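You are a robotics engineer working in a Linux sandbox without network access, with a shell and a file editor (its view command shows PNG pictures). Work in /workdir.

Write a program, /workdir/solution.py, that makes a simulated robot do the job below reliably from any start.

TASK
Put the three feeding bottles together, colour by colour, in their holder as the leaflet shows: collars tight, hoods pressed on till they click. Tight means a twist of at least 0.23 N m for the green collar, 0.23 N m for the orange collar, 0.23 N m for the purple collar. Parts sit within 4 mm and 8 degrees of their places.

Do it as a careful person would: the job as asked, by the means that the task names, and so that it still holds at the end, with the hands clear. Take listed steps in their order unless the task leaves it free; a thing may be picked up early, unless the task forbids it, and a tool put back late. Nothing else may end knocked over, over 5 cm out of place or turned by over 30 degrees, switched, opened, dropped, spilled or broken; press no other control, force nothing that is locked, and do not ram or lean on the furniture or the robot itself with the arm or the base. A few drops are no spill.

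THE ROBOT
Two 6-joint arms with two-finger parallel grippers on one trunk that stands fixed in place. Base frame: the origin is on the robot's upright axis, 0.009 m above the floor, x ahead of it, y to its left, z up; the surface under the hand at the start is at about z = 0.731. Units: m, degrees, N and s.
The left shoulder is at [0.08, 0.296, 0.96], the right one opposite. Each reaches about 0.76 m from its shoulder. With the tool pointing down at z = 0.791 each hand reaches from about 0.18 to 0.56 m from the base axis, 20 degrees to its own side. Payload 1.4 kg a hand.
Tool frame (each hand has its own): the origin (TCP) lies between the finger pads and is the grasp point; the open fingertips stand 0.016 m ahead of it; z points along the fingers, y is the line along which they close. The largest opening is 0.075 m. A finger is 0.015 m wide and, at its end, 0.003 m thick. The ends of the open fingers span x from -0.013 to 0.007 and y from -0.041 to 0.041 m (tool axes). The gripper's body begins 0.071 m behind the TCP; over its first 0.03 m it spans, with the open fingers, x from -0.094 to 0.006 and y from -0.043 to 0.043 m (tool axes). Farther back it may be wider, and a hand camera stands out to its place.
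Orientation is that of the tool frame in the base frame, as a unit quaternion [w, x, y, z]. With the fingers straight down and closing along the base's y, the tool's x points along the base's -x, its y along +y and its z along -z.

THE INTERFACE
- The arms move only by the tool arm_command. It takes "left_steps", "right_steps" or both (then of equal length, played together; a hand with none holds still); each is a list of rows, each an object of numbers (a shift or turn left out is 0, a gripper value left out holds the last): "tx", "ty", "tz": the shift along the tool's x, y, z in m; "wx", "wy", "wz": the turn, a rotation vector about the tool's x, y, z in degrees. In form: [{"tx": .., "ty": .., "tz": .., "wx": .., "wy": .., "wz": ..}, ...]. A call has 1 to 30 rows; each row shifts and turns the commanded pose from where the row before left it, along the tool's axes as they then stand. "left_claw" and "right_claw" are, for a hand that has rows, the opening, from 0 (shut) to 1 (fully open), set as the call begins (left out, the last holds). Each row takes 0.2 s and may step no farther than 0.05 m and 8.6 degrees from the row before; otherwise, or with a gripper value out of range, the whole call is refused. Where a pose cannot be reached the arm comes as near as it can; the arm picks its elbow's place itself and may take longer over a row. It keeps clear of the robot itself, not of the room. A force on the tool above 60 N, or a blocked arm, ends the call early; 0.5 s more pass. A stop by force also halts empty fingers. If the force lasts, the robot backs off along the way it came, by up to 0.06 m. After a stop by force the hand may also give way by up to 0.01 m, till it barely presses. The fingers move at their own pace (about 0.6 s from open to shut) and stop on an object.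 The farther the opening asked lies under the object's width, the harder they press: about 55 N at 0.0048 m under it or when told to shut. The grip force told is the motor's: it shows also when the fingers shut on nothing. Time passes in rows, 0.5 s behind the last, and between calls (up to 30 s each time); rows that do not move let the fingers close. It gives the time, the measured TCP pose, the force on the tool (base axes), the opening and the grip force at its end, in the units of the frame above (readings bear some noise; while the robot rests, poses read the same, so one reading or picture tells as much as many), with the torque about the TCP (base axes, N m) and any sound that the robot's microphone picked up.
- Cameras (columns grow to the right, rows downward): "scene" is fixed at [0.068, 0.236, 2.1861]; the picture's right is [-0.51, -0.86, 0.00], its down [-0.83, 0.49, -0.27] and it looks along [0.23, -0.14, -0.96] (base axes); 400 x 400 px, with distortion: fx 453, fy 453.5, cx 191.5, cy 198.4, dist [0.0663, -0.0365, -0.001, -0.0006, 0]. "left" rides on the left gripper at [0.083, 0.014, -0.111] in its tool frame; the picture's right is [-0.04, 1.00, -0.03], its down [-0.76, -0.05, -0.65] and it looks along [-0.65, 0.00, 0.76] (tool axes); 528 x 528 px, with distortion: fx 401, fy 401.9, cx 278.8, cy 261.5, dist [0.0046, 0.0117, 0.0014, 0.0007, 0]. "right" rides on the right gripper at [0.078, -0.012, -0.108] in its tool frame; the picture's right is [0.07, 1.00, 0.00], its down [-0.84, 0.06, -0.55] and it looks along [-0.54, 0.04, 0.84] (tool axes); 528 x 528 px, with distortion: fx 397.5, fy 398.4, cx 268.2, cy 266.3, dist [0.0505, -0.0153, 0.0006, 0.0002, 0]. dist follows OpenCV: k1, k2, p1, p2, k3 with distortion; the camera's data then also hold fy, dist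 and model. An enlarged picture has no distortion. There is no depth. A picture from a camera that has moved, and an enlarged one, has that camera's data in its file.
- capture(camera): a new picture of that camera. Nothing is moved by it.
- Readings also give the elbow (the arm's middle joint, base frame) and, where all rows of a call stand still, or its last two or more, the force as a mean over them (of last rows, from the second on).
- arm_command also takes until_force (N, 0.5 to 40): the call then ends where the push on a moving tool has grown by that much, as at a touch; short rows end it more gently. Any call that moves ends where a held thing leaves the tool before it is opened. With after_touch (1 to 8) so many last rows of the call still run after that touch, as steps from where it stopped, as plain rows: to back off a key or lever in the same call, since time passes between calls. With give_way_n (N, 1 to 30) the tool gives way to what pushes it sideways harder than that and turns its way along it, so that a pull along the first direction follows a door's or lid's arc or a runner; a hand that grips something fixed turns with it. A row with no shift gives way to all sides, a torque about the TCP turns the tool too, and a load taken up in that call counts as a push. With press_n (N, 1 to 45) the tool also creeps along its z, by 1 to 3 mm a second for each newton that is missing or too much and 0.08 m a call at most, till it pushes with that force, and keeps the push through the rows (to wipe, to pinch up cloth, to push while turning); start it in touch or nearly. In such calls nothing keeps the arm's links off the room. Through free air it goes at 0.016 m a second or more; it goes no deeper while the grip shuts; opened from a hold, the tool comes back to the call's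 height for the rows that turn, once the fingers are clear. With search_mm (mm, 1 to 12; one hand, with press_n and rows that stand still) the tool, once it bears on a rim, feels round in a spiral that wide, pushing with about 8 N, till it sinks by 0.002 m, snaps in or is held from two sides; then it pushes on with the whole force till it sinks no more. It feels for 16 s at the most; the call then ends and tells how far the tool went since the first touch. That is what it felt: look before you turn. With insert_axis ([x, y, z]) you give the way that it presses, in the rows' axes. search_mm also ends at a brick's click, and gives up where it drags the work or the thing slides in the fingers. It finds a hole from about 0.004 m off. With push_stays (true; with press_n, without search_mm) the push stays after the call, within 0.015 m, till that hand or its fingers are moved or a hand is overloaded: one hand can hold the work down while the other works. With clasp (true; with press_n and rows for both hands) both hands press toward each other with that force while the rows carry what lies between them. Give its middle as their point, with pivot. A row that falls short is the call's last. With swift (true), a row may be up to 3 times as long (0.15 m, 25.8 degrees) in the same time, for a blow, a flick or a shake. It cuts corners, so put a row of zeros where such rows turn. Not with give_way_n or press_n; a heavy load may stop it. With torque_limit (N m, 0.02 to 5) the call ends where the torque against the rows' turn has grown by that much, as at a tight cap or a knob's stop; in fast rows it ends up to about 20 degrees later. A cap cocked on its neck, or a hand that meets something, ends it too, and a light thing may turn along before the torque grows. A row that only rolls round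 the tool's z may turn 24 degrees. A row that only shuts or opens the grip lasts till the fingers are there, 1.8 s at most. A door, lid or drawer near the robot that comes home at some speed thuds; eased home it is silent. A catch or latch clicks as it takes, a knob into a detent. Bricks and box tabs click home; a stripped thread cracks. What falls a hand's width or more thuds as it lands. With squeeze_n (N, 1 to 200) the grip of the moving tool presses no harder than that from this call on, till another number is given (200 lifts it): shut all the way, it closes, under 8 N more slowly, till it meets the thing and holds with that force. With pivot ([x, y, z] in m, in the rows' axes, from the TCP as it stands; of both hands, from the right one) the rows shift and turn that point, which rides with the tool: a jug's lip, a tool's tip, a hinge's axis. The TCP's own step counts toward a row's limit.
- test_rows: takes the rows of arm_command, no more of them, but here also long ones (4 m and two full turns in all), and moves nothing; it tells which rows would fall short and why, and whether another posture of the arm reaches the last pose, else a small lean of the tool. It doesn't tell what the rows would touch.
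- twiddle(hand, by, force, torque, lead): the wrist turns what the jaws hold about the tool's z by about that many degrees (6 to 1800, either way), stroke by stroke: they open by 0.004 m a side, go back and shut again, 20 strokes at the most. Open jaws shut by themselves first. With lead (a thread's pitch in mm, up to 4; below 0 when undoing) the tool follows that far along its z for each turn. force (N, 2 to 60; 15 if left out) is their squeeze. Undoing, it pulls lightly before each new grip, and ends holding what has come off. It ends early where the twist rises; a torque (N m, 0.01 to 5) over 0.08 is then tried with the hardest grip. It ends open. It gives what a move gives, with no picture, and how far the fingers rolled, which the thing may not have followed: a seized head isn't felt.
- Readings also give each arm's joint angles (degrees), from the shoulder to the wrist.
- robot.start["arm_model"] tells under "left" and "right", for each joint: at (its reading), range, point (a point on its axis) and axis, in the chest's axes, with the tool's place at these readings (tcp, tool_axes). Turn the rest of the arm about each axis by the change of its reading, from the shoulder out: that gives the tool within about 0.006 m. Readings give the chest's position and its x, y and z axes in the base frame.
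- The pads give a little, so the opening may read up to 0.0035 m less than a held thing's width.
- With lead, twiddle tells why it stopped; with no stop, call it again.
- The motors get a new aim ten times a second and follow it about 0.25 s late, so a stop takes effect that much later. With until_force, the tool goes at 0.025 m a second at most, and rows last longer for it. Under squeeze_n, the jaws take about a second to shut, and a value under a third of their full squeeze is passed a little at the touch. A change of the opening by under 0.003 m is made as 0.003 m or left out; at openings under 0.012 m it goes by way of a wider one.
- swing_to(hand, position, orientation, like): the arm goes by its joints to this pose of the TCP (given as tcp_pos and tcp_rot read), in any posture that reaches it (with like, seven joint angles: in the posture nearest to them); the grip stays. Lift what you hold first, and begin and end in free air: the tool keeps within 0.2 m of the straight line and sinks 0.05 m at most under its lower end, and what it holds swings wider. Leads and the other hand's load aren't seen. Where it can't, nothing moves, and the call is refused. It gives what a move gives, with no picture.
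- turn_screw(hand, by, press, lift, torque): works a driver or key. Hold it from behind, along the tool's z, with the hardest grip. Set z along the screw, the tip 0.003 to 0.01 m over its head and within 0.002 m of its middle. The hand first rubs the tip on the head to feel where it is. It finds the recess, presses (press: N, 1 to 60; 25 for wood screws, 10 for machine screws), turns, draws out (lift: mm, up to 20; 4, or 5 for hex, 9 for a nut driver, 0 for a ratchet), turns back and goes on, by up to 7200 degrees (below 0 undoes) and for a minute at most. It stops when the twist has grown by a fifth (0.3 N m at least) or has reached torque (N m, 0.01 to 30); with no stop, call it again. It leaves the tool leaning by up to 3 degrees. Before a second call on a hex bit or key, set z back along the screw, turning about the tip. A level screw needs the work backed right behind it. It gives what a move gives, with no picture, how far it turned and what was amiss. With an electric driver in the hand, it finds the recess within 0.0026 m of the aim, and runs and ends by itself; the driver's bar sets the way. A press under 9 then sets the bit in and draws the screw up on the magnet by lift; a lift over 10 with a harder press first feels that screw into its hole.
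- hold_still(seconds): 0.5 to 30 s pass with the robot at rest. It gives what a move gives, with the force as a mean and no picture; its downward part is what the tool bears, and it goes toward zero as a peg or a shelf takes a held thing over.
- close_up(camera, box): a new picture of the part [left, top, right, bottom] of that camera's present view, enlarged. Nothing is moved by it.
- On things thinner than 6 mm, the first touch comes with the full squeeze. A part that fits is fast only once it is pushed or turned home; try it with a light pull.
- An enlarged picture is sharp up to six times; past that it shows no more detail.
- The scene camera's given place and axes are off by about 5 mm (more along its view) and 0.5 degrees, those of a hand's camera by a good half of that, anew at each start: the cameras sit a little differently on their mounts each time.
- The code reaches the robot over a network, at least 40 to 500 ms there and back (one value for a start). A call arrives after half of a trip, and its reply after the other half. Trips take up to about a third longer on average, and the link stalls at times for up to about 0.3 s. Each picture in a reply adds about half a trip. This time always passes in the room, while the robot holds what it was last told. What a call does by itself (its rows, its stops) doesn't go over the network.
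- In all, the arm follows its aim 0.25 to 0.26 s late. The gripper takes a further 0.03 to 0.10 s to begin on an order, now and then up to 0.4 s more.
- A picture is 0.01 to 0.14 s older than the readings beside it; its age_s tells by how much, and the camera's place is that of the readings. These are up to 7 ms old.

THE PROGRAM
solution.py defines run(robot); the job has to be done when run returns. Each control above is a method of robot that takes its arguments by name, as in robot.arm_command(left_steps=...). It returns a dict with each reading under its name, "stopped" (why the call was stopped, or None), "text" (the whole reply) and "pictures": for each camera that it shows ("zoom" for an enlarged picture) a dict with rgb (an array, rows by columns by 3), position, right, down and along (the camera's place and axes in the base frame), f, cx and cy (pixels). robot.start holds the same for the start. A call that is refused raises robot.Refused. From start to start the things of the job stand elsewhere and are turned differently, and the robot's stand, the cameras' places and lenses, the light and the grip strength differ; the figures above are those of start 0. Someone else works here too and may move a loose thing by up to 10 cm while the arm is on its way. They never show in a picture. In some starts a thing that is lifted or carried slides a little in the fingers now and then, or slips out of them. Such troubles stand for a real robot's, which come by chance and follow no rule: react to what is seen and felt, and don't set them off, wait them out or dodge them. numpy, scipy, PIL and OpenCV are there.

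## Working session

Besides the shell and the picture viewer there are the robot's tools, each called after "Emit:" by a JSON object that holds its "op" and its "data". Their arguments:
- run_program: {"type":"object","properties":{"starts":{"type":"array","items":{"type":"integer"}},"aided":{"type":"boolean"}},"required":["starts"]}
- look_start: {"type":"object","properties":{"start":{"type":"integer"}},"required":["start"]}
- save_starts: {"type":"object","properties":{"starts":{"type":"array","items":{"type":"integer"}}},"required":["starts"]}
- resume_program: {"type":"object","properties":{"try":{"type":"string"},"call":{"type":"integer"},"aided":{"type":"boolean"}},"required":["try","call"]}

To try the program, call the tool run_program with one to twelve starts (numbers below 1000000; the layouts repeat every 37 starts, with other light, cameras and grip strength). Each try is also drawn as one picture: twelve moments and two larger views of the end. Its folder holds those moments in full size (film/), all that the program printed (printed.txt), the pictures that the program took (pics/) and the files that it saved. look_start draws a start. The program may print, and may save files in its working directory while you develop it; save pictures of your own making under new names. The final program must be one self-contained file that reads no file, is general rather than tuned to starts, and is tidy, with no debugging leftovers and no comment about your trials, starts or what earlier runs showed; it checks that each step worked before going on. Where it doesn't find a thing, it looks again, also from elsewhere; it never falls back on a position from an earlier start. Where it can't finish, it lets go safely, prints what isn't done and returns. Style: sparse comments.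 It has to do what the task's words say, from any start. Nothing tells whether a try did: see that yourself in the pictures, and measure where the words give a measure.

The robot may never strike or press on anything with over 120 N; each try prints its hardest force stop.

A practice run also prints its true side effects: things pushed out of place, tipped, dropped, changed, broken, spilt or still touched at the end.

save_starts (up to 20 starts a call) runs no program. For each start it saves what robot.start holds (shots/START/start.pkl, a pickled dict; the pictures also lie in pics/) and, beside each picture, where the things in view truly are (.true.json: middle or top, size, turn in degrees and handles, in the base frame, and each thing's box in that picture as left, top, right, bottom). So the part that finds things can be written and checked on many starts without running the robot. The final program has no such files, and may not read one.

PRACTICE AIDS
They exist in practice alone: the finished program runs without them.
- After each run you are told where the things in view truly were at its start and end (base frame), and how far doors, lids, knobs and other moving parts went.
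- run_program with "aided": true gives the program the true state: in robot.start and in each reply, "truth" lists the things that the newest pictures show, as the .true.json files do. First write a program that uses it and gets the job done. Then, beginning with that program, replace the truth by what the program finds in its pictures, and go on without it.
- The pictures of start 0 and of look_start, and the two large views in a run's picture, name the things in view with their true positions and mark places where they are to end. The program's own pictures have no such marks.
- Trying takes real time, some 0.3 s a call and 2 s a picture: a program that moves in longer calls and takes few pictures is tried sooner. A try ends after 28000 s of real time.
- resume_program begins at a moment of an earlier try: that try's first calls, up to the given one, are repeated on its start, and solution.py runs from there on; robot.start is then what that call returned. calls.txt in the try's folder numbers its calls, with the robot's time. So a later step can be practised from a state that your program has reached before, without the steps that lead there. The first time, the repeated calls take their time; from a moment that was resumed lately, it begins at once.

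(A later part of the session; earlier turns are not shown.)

```bash
cd /workdir; cat src/e_look.py
```

```text
# ---------------------------------------------------------------- looking and getting about

class Load:
    """A thing in a hand, and its pose T in the tool frame."""

    def __init__(self, thing, T):
        self.thing, self.T = thing, T


class Cell:
    """The two arms in their surroundings."""

    def __init__(self, robot):
        self.robot, self.world = robot, World()
        self.arms = self.left, self.right = Arm(robot, "left"), Arm(robot, "right")
        self.parts = {kind: [Thing(kind, "cream" if kind == "nipple" else c) for c in COLOURS]
                      for kind in ("ring",) + KINDS}
        self.stacks = [[ring] for ring in self.parts["ring"]]

    def other(self, arm):
        return self.right if arm is self.left else self.left

    def balls(self, arm, T, opening, load=None):
        own = hand_balls(opening)
        if load:
            shape, s = load.thing.shape, self.world.scale
            rim = [(shape.radius * np.cos(a), shape.radius * np.sin(a), z) for a in np.arange(8) * np.pi / 4
                   for z in (0, shape.height / 2)] + [(0, 0, 0)]
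            own = np.vstack([own, np.c_[apply(load.T, np.array(rim) * s), np.full(len(rim), 0.002)]])
        X = own[:, :3] @ np.swapaxes(T[..., :3, :3], -1, -2) + T[..., None, :3, 3]
        hand = np.concatenate([X, np.broadcast_to(own[:, 3:], X.shape[:-1] + (1,))], -1)
        return np.concatenate([hand, arm_balls(arm.base, inverse(arm.base, T))], -2)

    def clearance(self, arm, T, opening=OPEN, ignore=(), load=None):
        return gaps(self.world, self.balls(arm, T, opening, load), ignore).min(-1)

    def routes(self, arm, goal):
        """Joint paths to a posture, the direct one first, then over higher and nearer ways."""
        def lifted(q, up, back):
            for share in (1, 0.7, 0.4, 0.2):
                T = arm.tcp(q)
                T[:3, 3] += share * (UP * up - back * np.r_[np.cos(q[0]), np.sin(q[0]), 0])
                via = inverse(arm.base, T)
                if slack(via) > -12 * DEG:
                    return np.clip(via, LOW, HIGH)
            return q

        yield arm.eased(arm.aim, goal)
        for up, back in ((0.04, 0), (0.08, 0.01), (0.12, 0.03), (0.1, 0.1), (0.18, 0.08), (0.24, 0.14)):
            stops = [arm.aim, lifted(arm.aim, up, back), lifted(goal, up, back), goal]
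            yield [q for a, b in zip(stops, stops[1:]) for q in arm.eased(a, b)]

    def go(self, arm, T, opening=None, ignore=()):
        """Takes the tool through free air to the true pose T."""
        rated = []
        for path in self.routes(arm, arm.cal.joints(T) - arm.droop):
            poses = np.array([arm.cal.tool(q) for q in path])
            gap = self.clearance(arm, poses, max(opening or 0, arm.opening), ignore, arm.load)
            ends = [gap[i] - 0.003 + 0.15 * np.linalg.norm(poses[:, :2, 3] - poses[i, :2, 3], axis=1) for i in (0, -1)]
            spare = (gap - np.minimum(np.minimum(*ends), 0.03)).min()
            if spare >= 0 and arm.allowed(path):
                return arm.travel(path, opening=opening)
            if spare < 0 < gap[2:].min(initial=1):
                rated.append((spare, path))
        for _, path in sorted(rated, key=lambda r: -r[0]):
            if arm.allowed(path):
                log('tight route', _)  #DEV
                return arm.travel(path, opening=opening)
        raise Trouble(f"no free way for the {arm.name} arm")

    def park(self, arm):
        heading = arm.side * 35 * DEG
        T = pose(arm.base + rot(UP * heading) @ [0.24, 0, 0.06], attitude(heading, 10 * DEG))
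        if np.linalg.norm(arm.tool[:3, 3] - T[:3, 3]) > 0.05:
            self.go(arm, T)

    def snap(self, arm):
        view = View(self.world, arm.cal, self.robot.capture(camera=arm.name)["pictures"][arm.name], arm.opening,
                    arm.load)
        if arm.opening > 0.07 and len(arm.cal.tips) < 12:
            arm.cal.note_fingertips(*view.picture.fingertips(arm.cal.given_mount, arm.opening))
        return view

    def look(self, arm, reach=10):
        world, view = self.world, self.snap(arm)
        world.register(view, reach)
        if world.surveyed:
            seen = {t.place for t in view.matches}
            groups = [[t for t in world.things if t.place is place]
                      for place in dict.fromkeys(t.place for t in view.missed) if place not in seen]
            if sum(world.recapture(view, group) for group in groups):
                world.register(view, reach)
            del world.views[world.surveyed:-24]
        arm.read, arm.play = view.read, view.play.x
        show(view)  #DEV
        return view

    def viewpoint(self, arm, point, distance, turn=0, tilt=15, roll=0):
        """A tool pose whose camera shows the point, as near to the wished distance and attitude as can be."""
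        bearing = np.arctan2(*(point - arm.base)[1::-1])
        wishes = np.array([(d, a, b, c) for d in (1, 0.85, 0.7, 1.25, 1.6) for a in range(-90, 91, 15)
                           for b in range(-15, 51, 5) for c in {roll, roll / 2, 0}])
        mount = arm.cal.mount
        sight = mount[:3, :3] @ unit(np.array([0, -0.3, 1]))
        T = np.array([pose(point, attitude(bearing + a * DEG, b * DEG, c * DEG))
                      @ pose(-mount[:3, 3] - sight * d * distance) for d, a, b, c in wishes])
        low = (self.balls(arm, T, OPEN) @ [0, 0, 1, -1]).min(-1) - self.world.height(TRAY)
        ok = (slack(arm.cal.joints(T)) > 2 * DEG) & (self.clearance(arm, T, load=arm.load) > 0.035)
        ok &= low > (0.15 if self.world.bench is not None else np.where(np.hypot(T[:, 0, 3], T[:, 1, 3]) > 0.5, 0.31, 0.2))
        if not ok.any():
            raise Trouble(f"the {arm.name} camera can't be brought to look there")
        cost = (((wishes - [1, turn, tilt, roll]) / [0.15, 30, 15, 40]) ** 2).sum(1)
        return T[np.argmin(np.where(ok, cost, np.inf))]

    def visit(self, arm, *wish, **more):
        try:
            self.go(arm, self.viewpoint(arm, *wish, **more), None if arm.load else OPEN)
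        except Trouble as trouble:
            log('visit', trouble)  #DEV
            return False
        return True

    def lost(self, things):
        return [t for t in things if t not in self.world.things]

    def sightings(self, view, things):
        found = []
        for thing in {str(t): t for t in things}.values():
            level = HOLDER if thing.kind == "ring" else TRAY
            found += [(thing, view, match, level) for match in self.world.sweep(view, thing, thing.colour, level)]
        return found

    def adopt(self, sightings, things):
        """Enters the likeliest sighting of each lost thing into the map."""
        world = self.world
        spots = [view.standing(t.shape, apply(match.T, t.shape.middle), level)[:3, 3] for t, view, match, level in sightings]
        support = [match.quality + 0.04 * min(3, sum(str(t) == str(like) and flat(p, spot) < 0.02 and m.quality > 0.58
                                                     for (t, _, m, _), p in zip(sightings, spots)))
                   for (like, _, match, _), spot in zip(sightings, spots)]
        used = []
        for i in np.argsort(support)[::-1]:
            like, view, match, level = sightings[i]
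            thing = next((t for t in self.lost(things) if str(t) == str(like)), None)
            apart = all(flat(t.p, spots[i]) > 0.8 * (t.shape.radius + like.shape.radius) for t in world.things)
            if thing and apart and support[i] > 0.73 and not view.explains(like, match):
                world.put(thing, pose(spots[i]), level, 1.0)
                view.matches[thing] = match
                used.append(i)
                log('adopt', thing, thing.p, match.quality, support[i])  #DEV
        sightings[:] = [s for i, s in enumerate(sightings) if i not in used]
        world.adjust(3, 5)
        return bool(used)

    def scan(self, arm, things):
        """Looks over the arm's side of the table till each of the things has been seen from two places."""
        world, views, sightings = self.world, [], []
        for bearing, far, turn in ((0, 0.3, 0), (-40, 0.38, 0), (-5, 0.45, 0), (-10, 0.2, 0), (-45, 0.55, 0),
                                   (30, 0.27, 0), (-40, 0.22, 0), (15, 0.5, 0), (5, 0.22, 60), (-20, 0.6, 0),
                                   (0, 0.42, 45), (-30, 0.45, -45), (25, 0.42, -45), (-25, 0.3, 45), (40, 0.45, 0)):
            point = np.r_[(arm.base + rot(UP * bearing * arm.side * DEG) @ [far, 0, 0])[:2], world.height(TRAY)]
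            unsure = [t for t in things if sum(t in v.matches for v in views) < 2]
            if not self.lost(things):
                if not unsure:
                    return
                point, turn = unsure[0].middle, 30 * (len(views) % 3 - 1)
            if not self.visit(arm, point, 0.45 if self.lost(things) else 0.35, turn, 0):
                continue
            views.append(self.look(arm, 16 if any(v.matches for v in world.views if v.cal is arm.cal) else 40))
            for thing in world.things:
                if sum((thing in v.missed) - (thing in v.matches) for v in world.views) >= 0:
                    log('doubt', thing)  #DEV
                    world.forget(thing)
            sightings += self.sightings(views[-1], self.lost(things))
            if self.adopt(sightings, things):
                for view in views:
                    world.register(view, 16)
        for thing in self.lost(things):
            fellows = [t.p for t in world.things if t.kind == thing.kind]
            if thing.kind == "ring" or not fellows:
                raise Trouble(f"the {thing} can't be found")
            thing.place = Unknown(np.mean(fellows, 0), [1.0] * 3)

    def calibrate(self, arm, things):
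        """Looks at known things in very different postures, which brings out the arm's errors."""
        wishes = ((0.3, 45, 20, 0), (0.28, -45, 25, 0), (0.26, 0, 5, -60), (0.28, 0, 10, 60), (0.25, 0, 40, 0))
        for wish, group in zip(wishes, [things] * 3 + [self.parts["ring"]] * 2):
            if self.visit(arm, np.mean([t.middle for t in group], 0), *wish):
                self.look(arm, 16)
        for view in [v for v in self.world.views if v.cal is arm.cal]:
            self.world.register(view)

    def survey(self):
        world, parts = self.world, self.parts
        for arm in self.arms:
            arm.anchor()
        for arm, things in ((self.left, parts["bottle"] + parts["nipple"]), (self.right, parts["collar"] + parts["hood"])):
            self.park(self.other(arm))
            self.scan(arm, parts["ring"] + things)
            centre = parts["ring"][1].p
            world.bench = pose(centre, rot(UP * 0.7 * np.arctan2(centre[1], centre[0])))
            self.calibrate(arm, things)
        left, right = (np.median([t.p for t in parts[kind]], 0) for kind in ("nipple", "collar"))
        world.bench = pose(parts["ring"][1].p, rot(UP * np.arctan2(right[0] - left[0], left[1] - right[1])))
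        self.aisle = (left + right) / 2
        world.surveyed = len(world.views)

    def sight(self, arm, things):
        """Whether one of the things is seen in its place, from here or else from farther off."""
        if any(t in self.world.views[-1].matches for t in things):
            return True
        back = arm.tool
        seen = self.visit(arm, things[-1].middle, 0.26) and set(things) & set(self.look(arm).matches)
        if seen:
            self.go(arm, back)
        return bool(seen)

    def viewer(self, point):
        """The free arm that is best placed to look at a point; the other one makes way."""
        arm = min(self.arms, key=lambda a: bool(a.load) + abs(flat(point, a.base) - 0.35))
        self.park(self.other(arm))
        return arm

    def likeliest(self, view, thing, T, riders):
        """The best match for a thing near a pose, also if it leans or is upside down."""
        shape, middle = thing.shape, apply(T, thing.shape.middle)
        others = [(rider, view.seen(pose(UP * rise) @ T)) for rider, rise in riders] + view.others()

        def tried(lean, toward):
            guess = view.seen(turned(T, T[:3, :3] @ rot(UP * toward * DEG) @ [lean * DEG, 0, 0], middle))
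            match = view.picture.find(shape, thing.colour, guess, 50, others, 0.15)
            return view.picture.fit(shape, thing.colour, match.T, others, 0.15)

        best = tried(0, 0)
        if best.quality < 0.8 and thing.kind != "ring":
            leans = [(180, 0)] + [(lean, a) for lean, step in ((18, 60), (38, 45)) for a in range(0, 360, step)]
            rival = max((tried(*lean) for lean in leans), key=lambda m: m.quality * min(1, m.shown / 0.5))
            best = rival if rival.quality > best.quality + 0.12 else best
        return best

    def examine(self, arm, thing, T, riders):
        """Checks a sighting from close by and enters the thing into the map if it holds."""
        world, shape, sights = self.world, thing.shape, []
        for turn, tilt in ((-40, 10), (40, 10), (0, 35), (0, -5)):
            if len(sights) == 2 or not self.visit(arm, apply(T, shape.middle), 0.24, turn, tilt):
                continue
            view = self.look(arm)
            match = self.likeliest(view, thing, T, riders)
            log('examine', thing, match.quality, match.shown, view.placed(match.T)[:3, 3], view.placed(match.T)[:3, 2])  #DEV
            if match.quality > 0.55 and match.shown > 0.25:
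                sights.append((view, match))
                T = view.placed(match.T)
            elif match.shown > 0.6 and match.quality < 0.4 and not sights:
                break
        if len(sights) < 2:
            return False
        axis = unit(sum(v.placed(m.T)[:3, 2] * m.shown for v, m in sights))
        world.put(thing, pose(T[:3, 3], np.eye(3) if axis[2] > np.cos(5 * DEG) else rot(swing(UP, axis))), None, 0.02)
        for view, match in sights:
            own = view.placed(match.T)[:3, :3]
            match.X = match.X @ (thing.R.T @ rot(swing(own[:, 2], thing.R[:, 2])) @ own).T
            view.matches[thing] = match
        world.adjust(3, 5)
        log('examined', thing, thing.p, thing.R[:, 2], [m.miss for _, m in sights], (thing.p[2] - world.height(TRAY)) * 1000); brief(thing.kind[-6:])  #DEV
        twin = any(np.linalg.norm(t.middle - thing.middle) < 0.02 for t in world.things
                   if t is not thing and t.colour == thing.colour)
        if twin or max(m.miss for _, m in sights) > 2:
            world.forget(thing)
            return False
        level = min((TRAY, TABLE, HOLDER), key=lambda z: abs(world.height(z) - thing.p[2]))
        if thing.R[2, 2] == 1 and abs(world.height(level) - thing.p[2]) < 0.003:
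            thing.level = level
        return True

    def hunt(self, thing, riders=()):
        """Searches for a thing that has been moved or has fallen, outward from where it last was."""
        world, last = self.world, np.r_[thing.middle[:2], self.world.height(TRAY) + 0.03]
        if thing.level == HOLDER and self.examine(self.viewer(last), thing, thing.T, riders):
            return
        lying = rot([0, (113 if thing.kind == "nipple" else 90) * DEG, 0])
        fallen = [rot(UP * a * DEG) @ lying for a in range(0, 360, 30)] + [rot([0, np.pi, 0])]
        level, postures = (HOLDER, [[np.eye(3)]]) if thing.kind == "ring" else (TRAY, [[np.eye(3)], fallen])
        around = [last + rot(UP * a * DEG) @ [far, 0, 0] for far, step in ((0.12, 90), (0.28, 45))
                  for a in range(0, 360, step)]
        for point, distance, turn, tilt in ([(last, 0.36, 0, 0), (last, 0.36, 50, -10), (last, 0.36, -50, -10)]
                                            + [(p, 0.4, 0, -5) for p in around]):
            arm = self.viewer(point)
            if not self.visit(arm, point, distance, turn, tilt):
                continue
            view = self.look(arm)
            for attitudes in postures:
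                for key in (thing.colour, None):
                    matches = world.sweep(view, thing, key, level, attitudes, riders)
                    log('hunt', thing, len(attitudes), key, [(round(float(m.quality), 2), view.placed(m.T)[:3, 3]) for m in matches])  #DEV
                    for match in sorted(matches, key=lambda m: -m.quality)[:2]:
                        if self.examine(arm, thing, view.placed(match.T), riders):
                            return
            brief(thing.kind[-6:])  #DEV
        raise Trouble(f"the {thing} can't be found")
```

```bash
cd /workdir; sed -n 1,290p src/f_job.py
```

```text
# ---------------------------------------------------------------- handling

# Where and how hard a part is gripped, the height of its seat, the way down to it, and how proud it may stand there.
Handling = namedtuple("Handling", "height width squeeze seat way proud")
HOW = {"bottle": Handling(0.092, 0.0382, 35, 0.0, 0.032, 0.006),
       "nipple": Handling(0.018, 0.0256, 8, 0.096, 0.016, 0.0022),
       "collar": Handling(0.0105, 0.0484, 200, 0.0935, 0.054, 0.004),
       "hood": Handling(0.025, 0.0481, 35, 0.1024, 0.045, 0.007),
       CLOSED: Handling(0.0975, 0.0484, 200, 0.0, 0.032, 0.006)}
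SCREWED_DOWN, PITCH = 0.088, 0.004
TIGHT = 0.23


def pinch(tilt, height=0.0):
    """The pose in the tool frame of something upright that is gripped at a height, the fingers leaning by tilt."""
    return inv(pose(UP * height, attitude(0, tilt * DEG)) @ pose(-PAD))


def centred(T):
    """A held thing's pose, brought into the plane midway between the fingers."""
    return pose(T[:3, 3] * [1, 0, 1], rot(swing(T[:3, 2], unit(T[:3, 2] * [1, 0, 1]))) @ T[:3, :3])


class Handler(Cell):
    """Takes parts up and puts them down."""

    def grip(self, thing, tilt):
        return pinch(tilt, HOW[thing.kind].height * self.world.scale)

    def gape(self, thing):
        return min(OPEN, HOW[thing.kind].width * self.world.scale + 0.022)

    def stances(self, arm, thing, held, p, hover, turns):
        """Tool poses that have a held thing upright at p, with their joints' room and their clearance."""
        bearing = np.arctan2(*(p - arm.base)[1::-1])
        lead = np.arctan2(*inv(held)[1::-1, 1]) - np.pi / 2
        T = np.array([pose(p, rot(UP * (bearing + a * DEG - lead))) @ inv(held) for a in turns])
        above = np.array([pose(UP * h) @ T for h in (0, hover / 2, hover)])
        ignore = [t for t in self.world.things if t is thing or flat(t.p, p) < 0.022]
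        return (T, slack(arm.cal.joints(above)).min(0) / DEG,
                self.clearance(arm, above, self.gape(thing), ignore).min(0))

    def stance(self, arm, thing, held, p, turns=np.arange(-100, 101, 10)):
        T, room, gap = self.stances(arm, thing, held, p, 0.06, turns)
        cost = (turns / 50) ** 2 + (np.maximum(14 - room, 0) / 5) ** 2 + (np.maximum(0.012 - gap, 0) / 0.003) ** 2
        cost[(room < 0) | (gap < -0.002)] = np.inf
        return cost.min(), T[np.argmin(cost)]

    def plan(self, thing, start, end):
        """The cost, arm and grip of the easiest way to take a thing from one place to another."""
        options = []
        for arm in self.arms:
            for tilt in range(-5, 56, 5):
                held = self.grip(thing, tilt)
                cost = (tilt / 20) ** 2 + self.stance(arm, thing, held, start)[0]
                options.append((cost + (self.stance(arm, thing, held, end)[0] if cost < np.inf else 0), arm, held))
        return min(options, key=lambda o: o[0])

    def hover(self, arm, thing, held, p, height, **choice):
        """Goes over the place p, and gives the attitude in which the held thing would stand there."""
        cost, T = self.stance(arm, thing, held, p, **choice)
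        log('hover', arm.name, thing, p, cost, arm.cal.joints(T) / DEG)  #DEV
        if cost == np.inf:
            raise Trouble(f"the {arm.name} arm can't get there with the {thing}")
        self.park(self.other(arm))
        self.go(arm, pose(UP * (height + 0.02)) @ T, None if arm.load else self.gape(thing))
        arm.glide(pose(UP * height) @ T, 0.008)
        return (T @ held)[:3, :3]

    def rise(self, arm, height):
        arm.glide(pose(UP * height) @ arm.tool, 0.012)

    def shut(self, arm, thing):
        width = HOW[thing.kind].width * self.world.scale
        for _ in range(2):
            arm.jaws(0, HOW[thing.kind].squeeze)
            st(arm, f'shut {width:.4f}')  #DEV
            if width - (0.012 if thing.kind == "nipple" else 0.004) < arm.opening < width + 0.004:
                return
        raise Trouble(f"the {thing} wasn't gripped right")

    def take(self, arm, thing, T):
        """Goes down to the tool pose T, grips the thing and lifts it."""
        arm.glide(pose(UP * 0.012) @ T, 0.006, opening=self.gape(thing))
        arm.settle(T)
        self.world.loosen([thing])
        self.shut(arm, thing)
        arm.load = Load(thing, centred(inv(arm.tool) @ thing.T))
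        self.snap(arm); keep(self, arm, thing, arm.load.T)  #DEV
        self.world.remove(thing)
        for stack in self.stacks:
            if thing in stack:
                stack.remove(thing)
        self.rise(arm, 0.045)

    def pick(self, arm, thing, held):
        height = (thing.shape.height - HOW[thing.kind].height) * self.world.scale + 0.025
        R = self.hover(arm, thing, held, thing.p, height)
        self.look(arm)
        stack = next((s for s in self.stacks if thing in s), None)
        if not self.sight(arm, stack or [thing]):
            if not stack:
                self.world.remove(thing)
            raise Trouble(f"the {thing} isn't where it was")
        self.take(arm, thing, pose(thing.p, R) @ inv(held))

    def regard_load(self, arm, view):
        """Sees how the thing now lies in the fingers."""
        thing, was, mount, s = arm.load.thing, arm.load.T, arm.cal.mount, self.world.scale
        keep(self, arm, thing, was)  #DEV
        soft = thing.kind == "nipple"
        picture = view.picture.squashed(mount[1, :3], np.clip(arm.opening / HOW[thing.kind].width / s, 0.75, 1) if soft else 1)

        def fitted(down, turn):
            T = inv(mount) @ turned(was, np.array([0, turn * DEG, 0]), PAD) @ pose(-UP * down)
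            T[:3, 3] = np.linalg.solve(picture.warp, T[:3, 3]) / s
            match = picture.fit(thing.shape, None, T, lean=0.01 if soft else 0.05)
            return match.quality, mount @ pose(picture.warp @ match.T[:3, 3] * s, match.T[:3, :3])

        quality, T = fitted(0, 0)
        log('held', thing, quality, (T[:3, 3] - was[:3, 3]) * 1000, swing(was[:3, 2], T[:3, 2]) / DEG)  #DEV
        if quality < 0.65:
            best = max((fitted(down, turn) for down in np.arange(-0.003, 0.022, 0.002)
                        for turn in ((0,) if soft else (0, -8, 8))), key=lambda f: f[0])
            quality, T = best if best[0] > quality + 0.12 else (quality, T)
            log('held search', best[0], (best[1][:3, 3] - was[:3, 3]) * 1000, swing(was[:3, 2], best[1][:3, 2]) / DEG)  #DEV
        if soft:
            # A squashed thing's size tells nothing of its distance, so only the line of sight counts.
            middle, axis = apply(T, thing.shape.middle), was[:3, 2]
            ways = np.c_[np.cross([0, 1, 0], axis), axis]
            normal = np.cross([0, 1, 0], middle - mount[:3, 3])
            across, along = normal @ (middle - apply(was, thing.shape.middle)) / (normal @ ways)
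            T = pose(ways @ ([0, along] if along < -0.003 else [np.clip(0.6 * across, -0.001, 0.001), 0])) @ was
            log('held soft', across * 1000, along * 1000)  #DEV
        if quality > 0.45:
            arm.load = Load(thing, centred(T))

    def release(self, arm, gape):
        thing = arm.load.thing
        arm.load = None
        arm.jaws(gape)
        self.rise(arm, thing.shape.height - HOW[thing.kind].height + (0.05 if thing.kind == "collar" else 0.025))

    def spots(self):
        """Places on the bare table between the trays, as free as there are."""
        bench, z = self.world.bench[:3, :3], self.world.height(TABLE)
        places = [np.r_[(self.aisle + bench @ [ahead, aside, 0])[:2], z]
                  for ahead in (0, -0.025, -0.05) for aside in (0, -0.04, 0.04)]
        room = [min(flat(p, t.middle) for t in self.world.things) for p in places]
        return [p for p, r in zip(places, room) if r >= min(0.09, max(room))]

    def set_down(self, arm, p, level, held, **choice):
        thing = arm.load.thing
        T = pose(p, self.hover(arm, thing, held, p, 0.024, **choice)) @ inv(held)
        arm.stoop(T, held[:3, 3], 0.018)
        arm.relax()
        self.world.put(thing, T @ arm.load.T, level)
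        self.release(arm, self.gape(thing))

    def put_away(self, arm):
        """Sets the load down on the table, or back on its tray."""
        self.regard_load(arm, self.snap(arm))
        thing, held = arm.load.thing, arm.load.T
        places = [(p, TABLE) for p in self.spots()] + [(thing.p, TRAY)] * (thing.level == TRAY)
        cost, p, level = min(((self.stance(arm, thing, held, p)[0], p, level) for p, level in places), key=lambda o: o[0])
        if cost < np.inf:
            self.set_down(arm, p, level, held)
        else:
            self.tip_up(arm)

    def stand_up(self, thing):
        """Takes a thing that leans or lies, with the fingers as nearly along its axis as can be, and tips it up."""
        point, axis, options = apply(thing.T, UP * HOW[thing.kind].height * self.world.scale), thing.R[:, 2], []
        for arm in self.arms:
            turns = np.arange(-104, 105, 4)
            headings = np.arctan2(*(point - arm.base)[1::-1]) + turns * DEG
            square = np.abs(np.cos(headings) * axis[1] - np.sin(headings) * axis[0]) < 0.08
            for tilt in range(-45, 46, 3):
                for turn in turns[square][::1 + square.sum() // 8]:
                    cost, T = self.stance(arm, thing, pinch(tilt), point, np.array([turn]))
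                    options.append((0.5 * cost + np.arccos(-T[:3, 2] @ axis) / DEG, arm, tilt, turn))
        _, arm, tilt, turn = min(options, key=lambda o: o[0])
        log('stand up', thing, axis, arm.name, tilt, turn, _)  #DEV
        R = self.hover(arm, thing, pinch(tilt), point, 0.05, turns=np.array([turn]))
        was = thing.p
        self.look(arm)
        try:
            self.take(arm, thing, pose(point + thing.p - was, R) @ inv(pinch(tilt)))
        finally:
            self.world.remove(thing)
        self.tip_up(arm)

    def tip_up(self, arm):
        """Sets the load down as upright as the wrist allows, or else lying sideways, where it is easier to take."""
        thing, H, s, options = arm.load.thing, arm.load.T, self.world.scale, []
        turns, p = np.array([-90, -75, 75, 90]), self.spots()[0]
        for tilt in range(-81, 82, 3):
            A = attitude(0, tilt * DEG)
            R = A @ H[:3, :3]
            held = pinch(tilt, thing.shape.depth(R) * s - A[2] @ (apply(H, thing.shape.middle * s) - PAD))
            for choice in ({"turns": turns}, {})[:1 + (R[2, 2] > 0.9)]:
                cost = self.stance(arm, thing, held, p, **choice)[0]
                options.append((0.3 * cost + np.arccos(np.clip(R[2, 2], -1, 1)) / DEG, held, choice))
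        _, held, choice = min(options, key=lambda o: o[0])
        log('tip up', _, np.arccos((inv(held) @ H)[2, 2]) / DEG)  #DEV
        try:
            self.set_down(arm, p, None, held, **choice)
        finally:
            self.world.remove(thing)
        self.hunt(thing)


# ---------------------------------------------------------------- the job

STEPS = ("its bottle isn't in the holder", "its nipple isn't on", "its collar isn't on", "its collar isn't tight",
         "its collar isn't screwed down", "its hood isn't on")


def stage(stack):
    top = stack[-1]
    return {"ring": 0, "bottle": 1, "nipple": 2, "collar": 4, CLOSED: 5 if top.fast else 3, "hood": 6}[top.kind]


class Job(Handler):
    """Builds a stack of parts in each ring of the holder."""

    def seat(self, stack, thing):
        return stack[0].p + UP * HOW[thing.kind].seat * self.world.scale

    def wanted(self, stack):
        """The loose parts that could go on a stack next."""
        kind = {0: "bottle", 1: "nipple", 2: "collar", 5: "hood"}.get(stage(stack))
        return [t for t in self.parts.get(kind, ()) if t.colour in ("cream", stack[0].colour)
                and not any(t in s for s in self.stacks)]

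    def fetch(self, stack):
        """Takes up the next part for a stack; if one arm can't do it all, it first goes by way of the table."""
        thing = min(self.wanted(stack), key=lambda t: (flat(t.p, stack[0].p) > 0.04, flat(t.p, self.left.base)))
        for _ in range(3):
            if thing.R[2, 2] < 1:
                self.stand_up(thing)
        if thing.R[2, 2] < 1:
            raise Trouble(f"the {thing} can't be stood up")
        end = self.seat(stack, thing)
        cost, arm, held = self.plan(thing, thing.p, end)
        log('plan', thing, cost)  #DEV
        if cost > 9:
            ways = [(self.plan(thing, thing.p, p), self.plan(thing, p, end), p) for p in self.spots()]
            first, second, p = min(ways, key=lambda w: w[0][0] + w[1][0])
            log('relay', first[0], second[0], p)  #DEV
            if max(first[0], second[0]) + 3 < cost:
                _, arm, held = first
                self.pick(arm, thing, held)
                self.set_down(arm, p, TABLE, arm.load.T)
                self.look(arm)
                cost, arm, held = self.plan(thing, thing.p, end)
        self.pick(arm, thing, held)
        return arm

    def misfit(self, view, thing):
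        """How well a part is seen on its stack, and how far it is off sideways, in height and in lean."""
        others = view.others(thing)
        match = max((view.picture.fit(thing.shape, colour, view.seen(pose(UP * up) @ thing.T), others, 0.05)
                     for colour in (None, thing.colour) for up in (0, 0.003, -0.003)), key=lambda m: m.quality)
        T, eye = view.placed(match.T), view.camera[:3, 3]
        middle = apply(T, thing.shape.middle)
        sight = unit(middle - eye)
        aside, up, _ = np.linalg.solve(np.c_[unit(np.cross(UP, sight)), UP, sight], middle - thing.middle)
        log('misfit', thing, match.quality, match.shown, np.array([aside, up, _]) * 1000, swing(UP, T[:3, 2]) / DEG)  #DEV
        return match.quality, abs(aside), up, np.arccos(min(T[2, 2], 1))

    def sits(self, view, thing):
        quality, aside, up, lean = self.misfit(view, thing)
        return quality > 0.5 and aside < 0.003 and abs(up) < (0.004 if thing.fast else 0.0025) and lean < 6 * DEG

    def add(self, stack, thing):
        self.world.mount(thing, stack[0], HOW[thing.kind].seat * self.world.scale)
        stack.append(thing)
        self.world.loosen([s[0] for s in self.stacks])

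    def lay_in(self, arm, T):
        """Lays a nipple into a bottle's mouth without pushing it; tells whether it went in."""
        inside = arm.stoop(T, arm.load.T[:3, 3], 0.015) < HOW["nipple"].proud
        arm.relax()
        return inside

    def push_in(self, arm, T):
        """Works a part down into its place with a light push; tells whether it went in."""
        how, p = HOW[arm.load.thing.kind], (T @ arm.load.T)[:3, 3]
        above = pose(UP * how.way * self.world.scale) @ T
```

```bash
cd /workdir; sed -n 290,560p src/f_job.py
```

```text
        above = pose(UP * how.way * self.world.scale) @ T
        arm.glide(above)
        arm.settle(above, 0.002, 2)
        arm.settle(pose(UP * min(0.022, how.way / 2)) @ T, tries=1)
        arm.glide(T, 0.002)
        for size in (0, 0.002, 0.004):
            ring = [size * np.array([np.cos(a), np.sin(a), 0]) for a in np.arange(12 if size else 0) * 0.9]
            path = [arm.aim_for(pose(d) @ T, -4 * UP, p) for d in ring + [np.zeros(3)]]
            arm.follow(arm.shaken(arm.ramp(path[0], 3) + path[1:]))
            st(arm, f'push {size}', T)  #DEV
            if (arm.tool @ arm.load.T)[2, 3] < p[2] + how.proud:
                return True
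        arm.relax()
        return False

    def lower(self, arm, stack):
        """Brings the load down on a stack, and gives the tool's pose there."""
        thing = arm.load.thing
        height = HOW[thing.kind].way * self.world.scale + 0.008
        R = self.hover(arm, thing, arm.load.T, self.seat(stack, thing), height)
        side = arm.tool[:3, 1] * [1, 1, 0]
        for out, aside in ((0, 0), (-1.5, 0), (1.5, 0), (0, 2), (0, -2))[:5 if thing.kind == "nipple" else 2]:
            self.regard_load(arm, self.look(arm))
            if not self.sight(arm, stack if stack[1:] else sum(self.stacks, []) + stack):
                raise Trouble(f"the place for the {thing} isn't where it was")
            T = pose(self.seat(stack, thing) + (out * np.cross(side, UP) + aside * side) / 1000, R) @ inv(arm.load.T)
            if self.lay_in(arm, T) if thing.kind == "nipple" else self.push_in(arm, T):
                return T
            self.snap(arm); brief(thing.kind[-6:], stack[0].colour + ' feed')  #DEV
            arm.follow(arm.ramp(arm.aim_for(pose(UP * 0.015) @ arm.tool), 4))
            arm.glide(pose(UP * height) @ T, 0.008)
        raise Trouble(f"the {thing} doesn't go down into its place")

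    def press_home(self, arm, T):
        arm.jaws(0)
        for force in (10, 16, 24, 32, 40, 48):
            arm.follow(arm.ramp(arm.pressing(T, force), 4))
            st(arm, f'press {force}', T)  #DEV
            if arm.clicked:
                break
        arm.follow(arm.ramp(arm.pressing(T, 3), 5))
        return arm.clicked

    def install(self, stack):
        arm = next((a for a in self.arms if a.load), None) or self.fetch(stack)
        thing, arm.clicked = arm.load.thing, False
        T = self.lower(arm, stack)
        if thing.kind == "hood":
            thing.fast = self.press_home(arm, T)
        if thing.kind != "nipple":
            arm.glide(T)
        self.add(stack, thing)
        self.release(arm, max(0.06, self.gape(thing)))
        if not self.sits(self.look(arm), thing):
            raise Trouble(f"the {thing} doesn't seem to sit right")
        brief(thing.kind if thing.kind == 'nipple' else str(thing), stack[0].colour + ' feed', 'holder')  #DEV

    def wrench_plan(self, collar, p):
        """The arm, grip and range of turns that suit screwing at p."""
        options, turns = [], np.arange(-60, 61, 5)
        for arm in self.arms:
            for tilt in range(0, 51, 5):
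                held = self.grip(collar, tilt)
                _, room, gap = self.stances(arm, collar, held, p, 0.01, turns)
                entry = self.stance(arm, collar, held, p)[0] < np.inf
                ok = np.r_[False, (room > 8) & (gap > 0.002) & entry, False]
                for i, j in np.flatnonzero(np.diff(ok)).reshape(-1, 2):
                    cost = ((tilt - 10) / 15) ** 2 + 200 / (turns[j - 1] - turns[i] + 1) + 30 * flat(p, arm.base)
                    options += [(cost, arm, held, turns[j - 1], turns[i])] * int(j - i > 4)
        if not options:
            raise Trouble(f"the {collar} is out of reach")
        return min(options, key=lambda o: o[0])[1:]

    def screw_down(self, stack):
        """Runs a collar down stroke by stroke, pressing so that the bottle doesn't turn along."""
        world, (ring, bottle, nipple, collar) = self.world, stack
        rise = UP * (SCREWED_DOWN - 0.001) * world.scale
        arm, held, first, last = self.wrench_plan(collar, ring.p + rise)
        log('wrench', arm.name, first, last, flat(bottle.p, arm.base))  #DEV
        self.hover(arm, collar, held, ring.p + rise, 0.065)
        self.look(arm)
        if not self.sight(arm, stack):
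            raise Trouble(f"the {bottle} isn't where it was")
        stroke = self.stances(arm, collar, held, ring.p + rise, 0, np.linspace(first, last, (first - last) // 8 + 2))[0]
        arm.glide(pose(UP * 0.03) @ stroke[0], 0.006)
        for total in range(0, 1000, first - last):
            final = (collar.rise / world.scale - SCREWED_DOWN + 0.0005) / PITCH * 360 < first - last
            if total:
                arm.follow(arm.shaken([arm.aim_for(T) for T in stroke[-2::-1]]))
            arm.settle(stroke[0], 0.002)
            self.shut(arm, collar)
            path = [arm.pressing(T, 18 if total < 720 else 32) for T in stroke]
            arm.follow(arm.ramp(path[0], 3) + path[1:] + path[-1:])
            st(arm, 'stroke', stroke[-1])  #DEV
            arm.follow(arm.ramp(arm.pressing(stroke[-1], 2), 4))
            arm.glide(stroke[-1])
            arm.jaws(self.gape(collar))
            view = self.snap(arm)
            collar.rise = np.clip(collar.rise + self.misfit(view, collar)[2] - self.misfit(view, nipple)[2],
                                  0.087 * world.scale, 0.095 * world.scale)
            log('total', total + first - last, 'collar at', collar.rise / world.scale * 1000); brief(str(collar), collar.colour + ' feed', 'holder')  #DEV
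            if final:
                break
        self.rise(arm, 0.065)
        if collar.rise / world.scale > SCREWED_DOWN + 0.003:
            raise Trouble(f"the {collar} doesn't take the thread")
        for part in (collar, nipple, bottle):
            world.remove(part)
            stack.remove(part)
        self.parts["collar"].remove(collar)
        self.parts["nipple"].remove(nipple)
        bottle.kind = CLOSED
        log('closed', bottle.colour)  #DEV
        self.add(stack, bottle)

    def tighten(self, stack):
        """Lifts a bottle by its collar and twists that tight, while the other hand holds the body."""
        bottle = stack[1]
        _, arm, held = self.plan(bottle, bottle.p, bottle.p)
        helper = self.other(arm)
        self.pick(arm, bottle, held)
        place = [0.34 - 0.015 * (self.troubles % 3), arm.side * 0.03, self.world.height(TABLE) + 0.205]
        S = pose(place, rot([-arm.side * 38 * DEG, 0, 0]))
        hold = S @ pose(UP * 0.022, attitude(arm.side * 90 * DEG, 100 * DEG)) @ pose(-PAD)
        lead = np.arctan2(*inv(arm.load.T)[1::-1, 1]) - np.pi / 2

        def at(turn):
            return S @ pose(R=rot(UP * ((turn - arm.side * 20) * DEG - lead))) @ inv(arm.load.T)

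        self.go(arm, at(25))
        self.regard_load(arm, self.snap(arm))
        arm.settle(at(25), 0.002)
        self.go(helper, hold @ pose(-UP * 0.07), OPEN)
        try:
            helper.glide(hold, 0.006)
            helper.settle(hold, 0.002)
            self.snap(helper); brief(bottle.colour)  #DEV
            self.shut(helper, bottle)
            bottle.fast = self.wring(arm, helper, at, S[:3, 2])
            self.snap(helper); brief(bottle.colour)  #DEV
        finally:
            with suppress(Trouble):
                arm.jaws(0)
            helper.jaws(OPEN)
            helper.glide(hold @ pose(-UP * 0.07), 0.012)
            self.park(helper)
        self.install(stack)
        if not bottle.fast:
            raise Trouble(f"the {bottle.colour} collar doesn't get tight")

    def wring(self, arm, helper, at, axis):
        """Twists till both hands feel well over the tight torque, taking a new grip where the wrist runs out."""
        for _ in range(8):
            turn, twists = 25, [0]
            while turn > -24 and twists[-1] < 1.6 * TIGHT:
                turn -= 3.5 if twists[-1] < 0.1 else 1.5
                path = arm.ramp(arm.aim_for(at(turn)), 2)
                helper.note(arm.follow(path + path[-1:] * 2))
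                twists.append(min(arm.moment @ axis, -helper.moment @ axis))
                log('wring', turn, arm.moment @ axis, -helper.moment @ axis)  #DEV
            arm.relax()
            if twists[-1] >= 1.6 * TIGHT or min(twists[-4:]) > 1.2 * TIGHT:
                return True
            arm.jaws(self.gape(arm.load.thing))
            arm.follow(arm.shaken([arm.aim_for(at(x)) for x in np.linspace(turn, 25, 8)]))
            arm.settle(at(25), 0.002)
            self.shut(arm, arm.load.thing)
        return False

    def inspect(self, stack):
        """Looks a stack over: finds it again if it has been moved, and strikes off what doesn't sit right."""
        world, ring, base, seen = self.world, stack[0], stack[:2][-1], set()
        for hunted in (False, True):
            for turn, tilt in ((0, 20), (40, 10), (-40, 10)):
                arm = self.viewer(ring.p)
                if self.visit(arm, (base.middle + stack[-1].middle) / 2, 0.24, turn, tilt):
                    view = self.look(arm)
                    seen |= set(stack) & set(view.matches)
                    if seen and self.sits(view, stack[-1]):
                        return
            if seen or hunted:
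                break
            for thing in stack:
                world.remove(thing)
            self.hunt(ring, [(t.shape, t.rise) for t in stack[1:]])
            for thing in stack[1:]:
                world.mount(thing, ring, thing.rise)
        for thing in stack[-1 if seen - {ring} else 1:]:
            world.remove(thing)
            stack.remove(thing)

    def free_hands(self):
        """Notes what has slipped out, and lifts the hands clear."""
        world = self.world
        for arm in self.arms:
            with suppress(Trouble):
                arm.relax()
            if arm.load and arm.opening < 0.004:
                st(arm, 'recover'); self.snap(arm); brief(arm.load.thing.kind[-6:])  #DEV
                world.put(arm.load.thing, arm.tool @ arm.load.T)
                world.remove(arm.load.thing)
                arm.load = None
            if arm.tool[2, 3] < world.height(TRAY) + 0.16:
                if not arm.load:
                    arm.jaws(max(0.05, min(OPEN, arm.opening + 0.02)))
                self.rise(arm, 0.06)

    def recover(self):
        """Empties the hands, checks the stacks and finds whatever has gone astray."""
        self.free_hands()
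        for stack in self.stacks:
            self.inspect(stack)
        for arm in self.arms:
            if arm.load:
                self.put_away(arm)
        for thing in self.lost([t for kind in KINDS for t in self.parts[kind]]):
            self.hunt(thing)
            for stack in self.stacks:
                off = np.linalg.norm((thing.p - self.seat(stack, thing)) * [1, 1, 1.4])
                if thing in self.wanted(stack) and thing.R[2, 2] > np.cos(6 * DEG) and off < 0.0035:
                    self.add(stack, thing)

    def assemble(self):
        """Takes the step that is most behind, till a last look shows all three bottles done."""
        self.troubles, unsure = 0, bool(self.lost(sum(self.parts.values(), [])))
        while self.troubles < 12:
            try:
                if unsure:
                    self.recover()
                stack = min(self.stacks, key=stage)
                if stage(stack) == len(STEPS):
                    return
                {3: self.tighten, 4: self.screw_down}.get(stage(stack), self.install)(stack)
                unsure = min(map(stage, self.stacks)) == len(STEPS)
                if len(set(map(stage, self.stacks))) == 1: checkpoint(self, f's{stage(stack)}')  #DEV
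            except Trouble as trouble:
                print(f"{trouble}; looking again")
                log('TROUBLE', trouble); checkpoint(self, 'trouble')  #DEV
                self.troubles, unsure = self.troubles + 1, True

    def finish(self):
        """Lets go of everything, gets the hands clear and tells what isn't done."""
        with suppress(Trouble):
            self.free_hands()
        for arm in self.arms:
            with suppress(Trouble):
                if arm.load:
                    self.put_away(arm)
                self.park(arm)
        for stack in self.stacks:
            print(f"{stack[0].colour}: " + ("done" if stage(stack) == len(STEPS) else "not done, " + STEPS[stage(stack)]))


def run(robot):
    job = Job(robot)
    try:
        job.survey()
        report(job); checkpoint(job, 'survey')  #DEV
        job.assemble()
    except Trouble as trouble:
        print(trouble)
    job.finish()
```

```bash
cd /workdir; cat src/c_world.py
```

```text
# ---------------------------------------------------------------- the map and the arms' true geometry

TRAY, TABLE, HOLDER = 0.0, -0.004, 0.0043
PLAY = np.array([0.2, 0.1, 0.08, 0.12, 0.15, 0.12]) * DEG


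class Unknown:
    """Numbers to be estimated, with the spread of their prior."""

    def __init__(self, value, spread):
        self.x = np.array(value, float)
        self.prior, self.spread = self.x.copy(), np.array(spread, float)


class Thing:
    """A part or a ring of the holder. With a level it stands upright; a ring and its parts share one place."""

    def __init__(self, kind, colour):
        self.kind, self.colour, self.fast = kind, colour, False
        self.place, self.rise, self.R, self.level = None, 0.0, np.eye(3), None

    def __str__(self):
        return self.kind if self.kind == "nipple" else f"{self.colour} {self.kind}"

    @property
    def shape(self):
        return SHAPES[self.kind]

    @property
    def p(self):
        return self.place.x + UP * self.rise

    @property
    def T(self):
        return pose(self.p, self.R)

    @property
    def middle(self):
        return apply(self.T, self.shape.middle)


class Calibration:
    """How an arm truly stands at given readings: joint offsets, base shift and turn, sag and camera mount."""

    def __init__(self, base, mount):
        self.base, self.given_mount, self.tips, self.casts = base, mount, [], []
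        self.error = Unknown(np.zeros(20), np.r_[np.array([1, 1, 1.5, 3, 3, 3]) * DEG, [0.01] * 3,
                                                 np.array([0.4, 1.2, 0.2]) * DEG, np.array([0.04, 0.25]) * DEG,
                                                 [0.003] * 3, [0.4 * DEG] * 3])
        self.error.x[12:14] = self.error.prior[12:14] = np.array([0.05, 0.45]) * DEG

    def note_fingertips(self, shift, sure):
        if sure > 0.8 and np.abs(shift).max() < 0.012:
            self.tips.append(shift)
            self.error.prior[14:17] = np.median(self.tips, 0)
            self.error.spread[14:17] = 0.0006 if len(self.tips) > 2 else 0.002

    @property
    def mount(self):
        return pose(self.error.x[14:17], rot(self.error.x[17:20])) @ self.given_mount

    @property
    def stand(self):
        return pose(self.error.x[6:9]) @ turned(np.eye(4), self.error.x[9:12], self.base)

    def loads(self, q):
        return gravity_torque(self.base, q)[:, None] * np.repeat(np.eye(2), 3, 0)

    def offsets(self, q):
        return self.error.x[:6] + self.loads(q) @ self.error.x[12:14]

    def tool(self, q):
        return self.stand @ chain(self.base, q + self.offsets(q))[0]

    def joints(self, T):
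        """The readings at which the tool truly has the pose T (or each of many similar poses)."""
        q = inverse(self.base, inv(self.stand) @ T)
        return q - self.offsets(np.median(q.reshape(-1, 6), 0))

    def camera(self, q):
        """The camera's pose, and its shift and turn (own axes) by the errors and by the joints' play."""
        tool, points, axes = chain(self.base, q + self.offsets(q))
        C = tool @ self.mount

        def turn(axes, points):
            return np.c_[np.cross(axes, C[:3, 3] - points) @ C[:3, :3], axes @ C[:3, :3]].T

        def shift(axes):
            return np.c_[axes @ C[:3, :3], 0 * axes].T

        joints, own = turn(axes, points), tool[:3, :3].T
        return self.stand @ C, np.hstack([joints, shift(np.eye(3)), turn(np.eye(3), self.base),
                                          joints @ self.loads(q), shift(own), turn(own, tool[:3, 3]), joints])


class View:
    """A picture with the posture that it was taken in and the landmarks matched in it."""

    def __init__(self, world, cal, pic, opening, load):
        self.world, self.cal, self.load = world, cal, load
        self.read = inverse(cal.base, camera_pose(pic) @ inv(cal.given_mount))
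        cal.casts.append(colour_cast(pic["rgb"]))
        self.picture = Picture(pic, cal.mount, opening, np.median(cal.casts[:12], 0))
        self.play = Unknown(np.zeros(6), PLAY)
        self.matches, self.missed = {}, []

    @property
    def tool(self):
        return self.cal.tool(self.read + self.play.x)

    @property
    def camera(self):
        return self.tool @ self.cal.mount

    def seen(self, T):
        T = inv(self.camera) @ T
        return pose(T[:3, 3] / self.world.scale, T[:3, :3])

    def placed(self, T):
        return self.camera @ pose(T[:3, 3] * self.world.scale, T[:3, :3])

    def on_level(self, x, z):
        """Where the line of sight through x meets the height z."""
        C = self.camera
        d = C[:3, :3] @ unit(x)
        return C[:3, 3] + d * (z - C[2, 3]) / min(d[2], -0.05)

    def standing(self, shape, x, level, R=np.eye(3)):
        """The pose of a shape that rests on a level, if its middle is seen toward x."""
        s = self.world.scale
        return pose(self.on_level(x, self.world.height(level) + shape.depth(R) * s) - R @ shape.middle * s, R)

    def others(self, but=None):
        held = [(self.load.thing.shape, self.tool @ self.load.T)] if self.load and self.load.thing is not but else []
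        return [(shape, self.seen(T)) for shape, T in [(t.shape, t.T) for t in self.world.things if t is not but] + held]

    def explains(self, like, match, share=1.0):
        """Whether the colour of a match belongs to another thing that is known."""
        sight = unit(apply(match.T, like.shape.painted.mean(0)))
        alike = [t for t in self.world.things if t.colour == like.colour or (like.kind, t.kind) == ("nipple", CLOSED)]
        return any(np.linalg.norm(np.cross(sight, apply(self.seen(t.T), t.shape.painted)), axis=1).min()
                   < share * t.shape.radius for t in alike)


class World:
    def __init__(self):
        self.common = Unknown([1.0, 0.745], [0.06, 0.02])
        self.things, self.views = [], []
        self.bench, self.surveyed = None, 0

    @property
    def scale(self):
        return self.common.x[0]

    def height(self, level):
        return self.common.x[1] + level * self.scale

    def remove(self, thing):
        """Takes a thing off the map; the views so far keep it as it stood."""
        former = copy.copy(thing)
        for view in self.views:
            if thing in view.matches:
                view.matches[former] = view.matches.pop(thing)
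        self.things = [t for t in self.things if t is not thing]

    def forget(self, thing):
        """Strikes out a thing that was seen by mistake."""
        for view in self.views:
            view.matches.pop(thing, None)
            view.missed = [t for t in view.missed if t is not thing]
        self.remove(thing)

    def put(self, thing, T, level=None, spread=0.002):
        self.remove(thing)
        thing.place, thing.rise, thing.level = Unknown(T[:3, 3], [spread] * 3), 0.0, level
        thing.R = T[:3, :3] if level is None else np.eye(3)
        self.things.append(thing)

    def mount(self, thing, ring, rise):
        self.put(thing, ring.T, HOLDER)
        thing.place, thing.rise = ring.place, rise

    def loosen(self, things):
        """Frees things that may have shifted a little from the views so far."""
        for place in dict.fromkeys(t.place for t in things):
            fresh = Unknown(place.x, [0.003] * 3)
            for thing in [t for t in self.things if t.place is place]:
                self.remove(thing)
                thing.place = fresh
                self.things.append(thing)

    def adjust(self, rounds=2, tolerance=1.0):
        """Bundle adjustment of the landmarks, the scale and both arms over all views."""
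        levels = {t.place: t.level for v in self.views for t in v.matches}
        unknowns = [self.common, *dict.fromkeys(v.cal.error for v in self.views), *levels,
                    *(v.play for v in self.views)]
        ends = np.cumsum([len(u.x) for u in unknowns])
        index = {u: np.arange(e - len(u.x), e) for u, e in zip(unknowns, ends)}
        for _ in range(rounds):
            H = np.diag(np.concatenate([u.spread ** -2 for u in unknowns]))
            g = np.concatenate([(u.x - u.prior) / u.spread ** 2 for u in unknowns])
            for place, level in levels.items():
                if level is None:
                    continue
                i = np.r_[index[place][2], 0, 1]
                J = np.array([1, -level, -1]) / 0.0003
                r = (place.x[2] - self.height(level)) / 0.0003
                w = 1 / (1 + (r / 4 / tolerance) ** 2)
                H[np.ix_(i, i)] += w * np.outer(J, J)
                g[i] += w * J * r
            for v in self.views:
                C, moves = v.cal.camera(v.read + v.play.x)
                for t, match in v.matches.items():
                    T = inv(C) @ t.T
                    T[:3, 3] /= self.scale
                    r, J = v.picture.misses(match, T)
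                    match.miss = np.sqrt(np.average(r * r, weights=match.w))
                    Hm, gm = normal_equations(J, r, match.w)
                    D = np.zeros((6, 30))
                    D[:3, :26] = np.cross(T[:3, 3], moves[3:].T).T - moves[:3] / self.scale
                    D[3:, :26] = -moves[3:]
                    D[:3, 26:] = np.c_[C[:3, :3].T, -T[:3, 3]] / self.scale
                    i = np.r_[index[v.cal.error], index[v.play], index[t.place], 0]
                    w = 0.5 / (1 + (match.miss / tolerance) ** 2)
                    H[np.ix_(i, i)] += w * D.T @ Hm @ D
                    g[i] += w * D.T @ gm
            step = np.linalg.solve(H, g)
            for u in unknowns:
                u.x = u.x - step[index[u]]

    def register(self, view, reach=10):
        """Matches the landmarks where they are expected in a view and adjusts everything to it."""
        picture, things, others = view.picture, self.things, view.others()
        marks = [i for i, t in enumerate(things) if picture.visible(*others[i])[-1] > 0.25]
        if marks:
            total = sum(picture.scores(things[i].shape, things[i].colour, others[i][1], reach,
                                       others[:i] + others[i + 1:]) for i in marks)
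            by = 2 * (np.array(cv2.minMaxLoc(cv2.GaussianBlur(total, (0, 0), reach / 12))[3]) - reach)
            turn = picture.shift(np.mean([unit(others[i][1][:3, 3]) for i in marks], 0), by * (total.max() > 0.03))
            others[:len(things)] = [(shape, turn @ T) for shape, T in others[:len(things)]]
        fits = {things[i]: picture.fit(things[i].shape, things[i].colour, others[i][1], others[:i] + others[i + 1:],
                                       reaches=(reach / 2, 3, 2, 2)) for i in marks}
        view.fits = fits  #DEV
        matches = {t: m for t, m in fits.items() if m.quality > 0.5 and m.quality * m.shown > 0.15}
        filled = {t.place for t in matches if t.kind != "ring"}
        matches = {t: m for t, m in matches.items() if t.kind != "ring" or t.place not in filled}
        if view not in self.views:
            self.views.append(view)
        view.matches = matches
        self.adjust(1, 5)
        self.adjust(2)
        shifted = [t for t, m in matches.items() if m.miss > 0.9 and m.quality > 0.7]
        if shifted and self.surveyed:
            view.matches = {}
            self.loosen(shifted)
            view.matches = matches
            self.adjust(1, 5)
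            self.adjust(2)
        for v in self.views:
            v.matches = {t: m for t, m in v.matches.items() if m.miss < 1.5}
        view.missed = [t for t, m in fits.items() if m.quality < 0.45 and m.shown > 0.5]

    def recapture(self, view, things):
        """Follows things that share a place to where a view shows them, if that is close by."""
        picture, shifts = view.picture, []
        for t in things:
            T, middle = view.seen(t.T), apply(t.T, t.shape.middle * self.scale)
            reach = min(40, int(4 / np.linalg.norm(T[:3, 3])))
            shifts += [view.on_level(apply(G, t.shape.middle), middle[2]) - middle for key in (t.colour, None)
                       for score, G in picture.peaks(t.shape, key, T, reach, view.others(t)) if score > 0.05]
        place, start = things[0].place, things[0].place.x

        def quality(shift):
            place.x = start + shift
            fits = [picture.fit(t.shape, t.colour, view.seen(t.T), view.others(t)) for t in things]
            place.x = start
            return max(m.quality * min(1, m.shown / 0.4) for m in fits)

        best, shift = max(((quality(s), s) for s in shifts if np.linalg.norm(s) < 0.025), key=lambda r: r[0],
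                          default=(0, 0))
        log('recapture', things[-1], best, shift * 1000)  #DEV
        if best > 0.6:
            self.loosen(things)
            things[0].place.x = things[0].place.prior = start + shift
        return best > 0.6

    def sweep(self, view, thing, key, level, attitudes=(np.eye(3),), riders=()):
        """Searches a whole view for a thing; riders are shapes that stand on it, with their heights."""
        picture, shape, peaks, taken, found = view.picture, thing.shape, [], [], []
        grid = np.array([(u, v) for u in range(44, picture.size[0], 88) for v in range(44, picture.size[1], 88)])
        for T in (view.standing(shape, ray, level, R) for ray in picture.rays(grid) for R in attitudes):
            if flat(T[:3, 3], view.camera[:3, 3]) < 0.6:
                peaks += picture.peaks(shape, key, view.seen(T), 28, count=3)
        for score, T in sorted(peaks, key=lambda p: -p[0]):
            if score < 0.06 or len(taken) == 7 + 2 * len(attitudes):
                break
            if view.explains(thing, Match(T), 0.5):
                continue
            T = view.standing(shape, apply(T, shape.middle), level, view.placed(T)[:3, :3])
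            if all(flat(T[:3, 3], S[:3, 3]) > 0.012 or T[:3, 2] @ S[:3, 2] < 0.99 for S in taken):
                taken.append(T)
                others = [(rider, view.seen(pose(UP * rise) @ T)) for rider, rise in riders] + view.others()
                match = picture.fit(shape, thing.colour, view.seen(T), others, 0.04 if abs(T[2, 2]) > 0.99 else 0.2)
                T = view.standing(shape, apply(match.T, shape.middle), level, T[:3, :3])
                size = np.linalg.norm(view.seen(T)[:3, 3]) / np.linalg.norm(match.T[:3, 3])
                if match.quality > 0.5 and match.shown > (0.3 if riders else 0.5) and 0.85 < size < 1.17:
                    found.append(match)
        return [match for match in found if not view.explains(thing, match, 0.7)]
```

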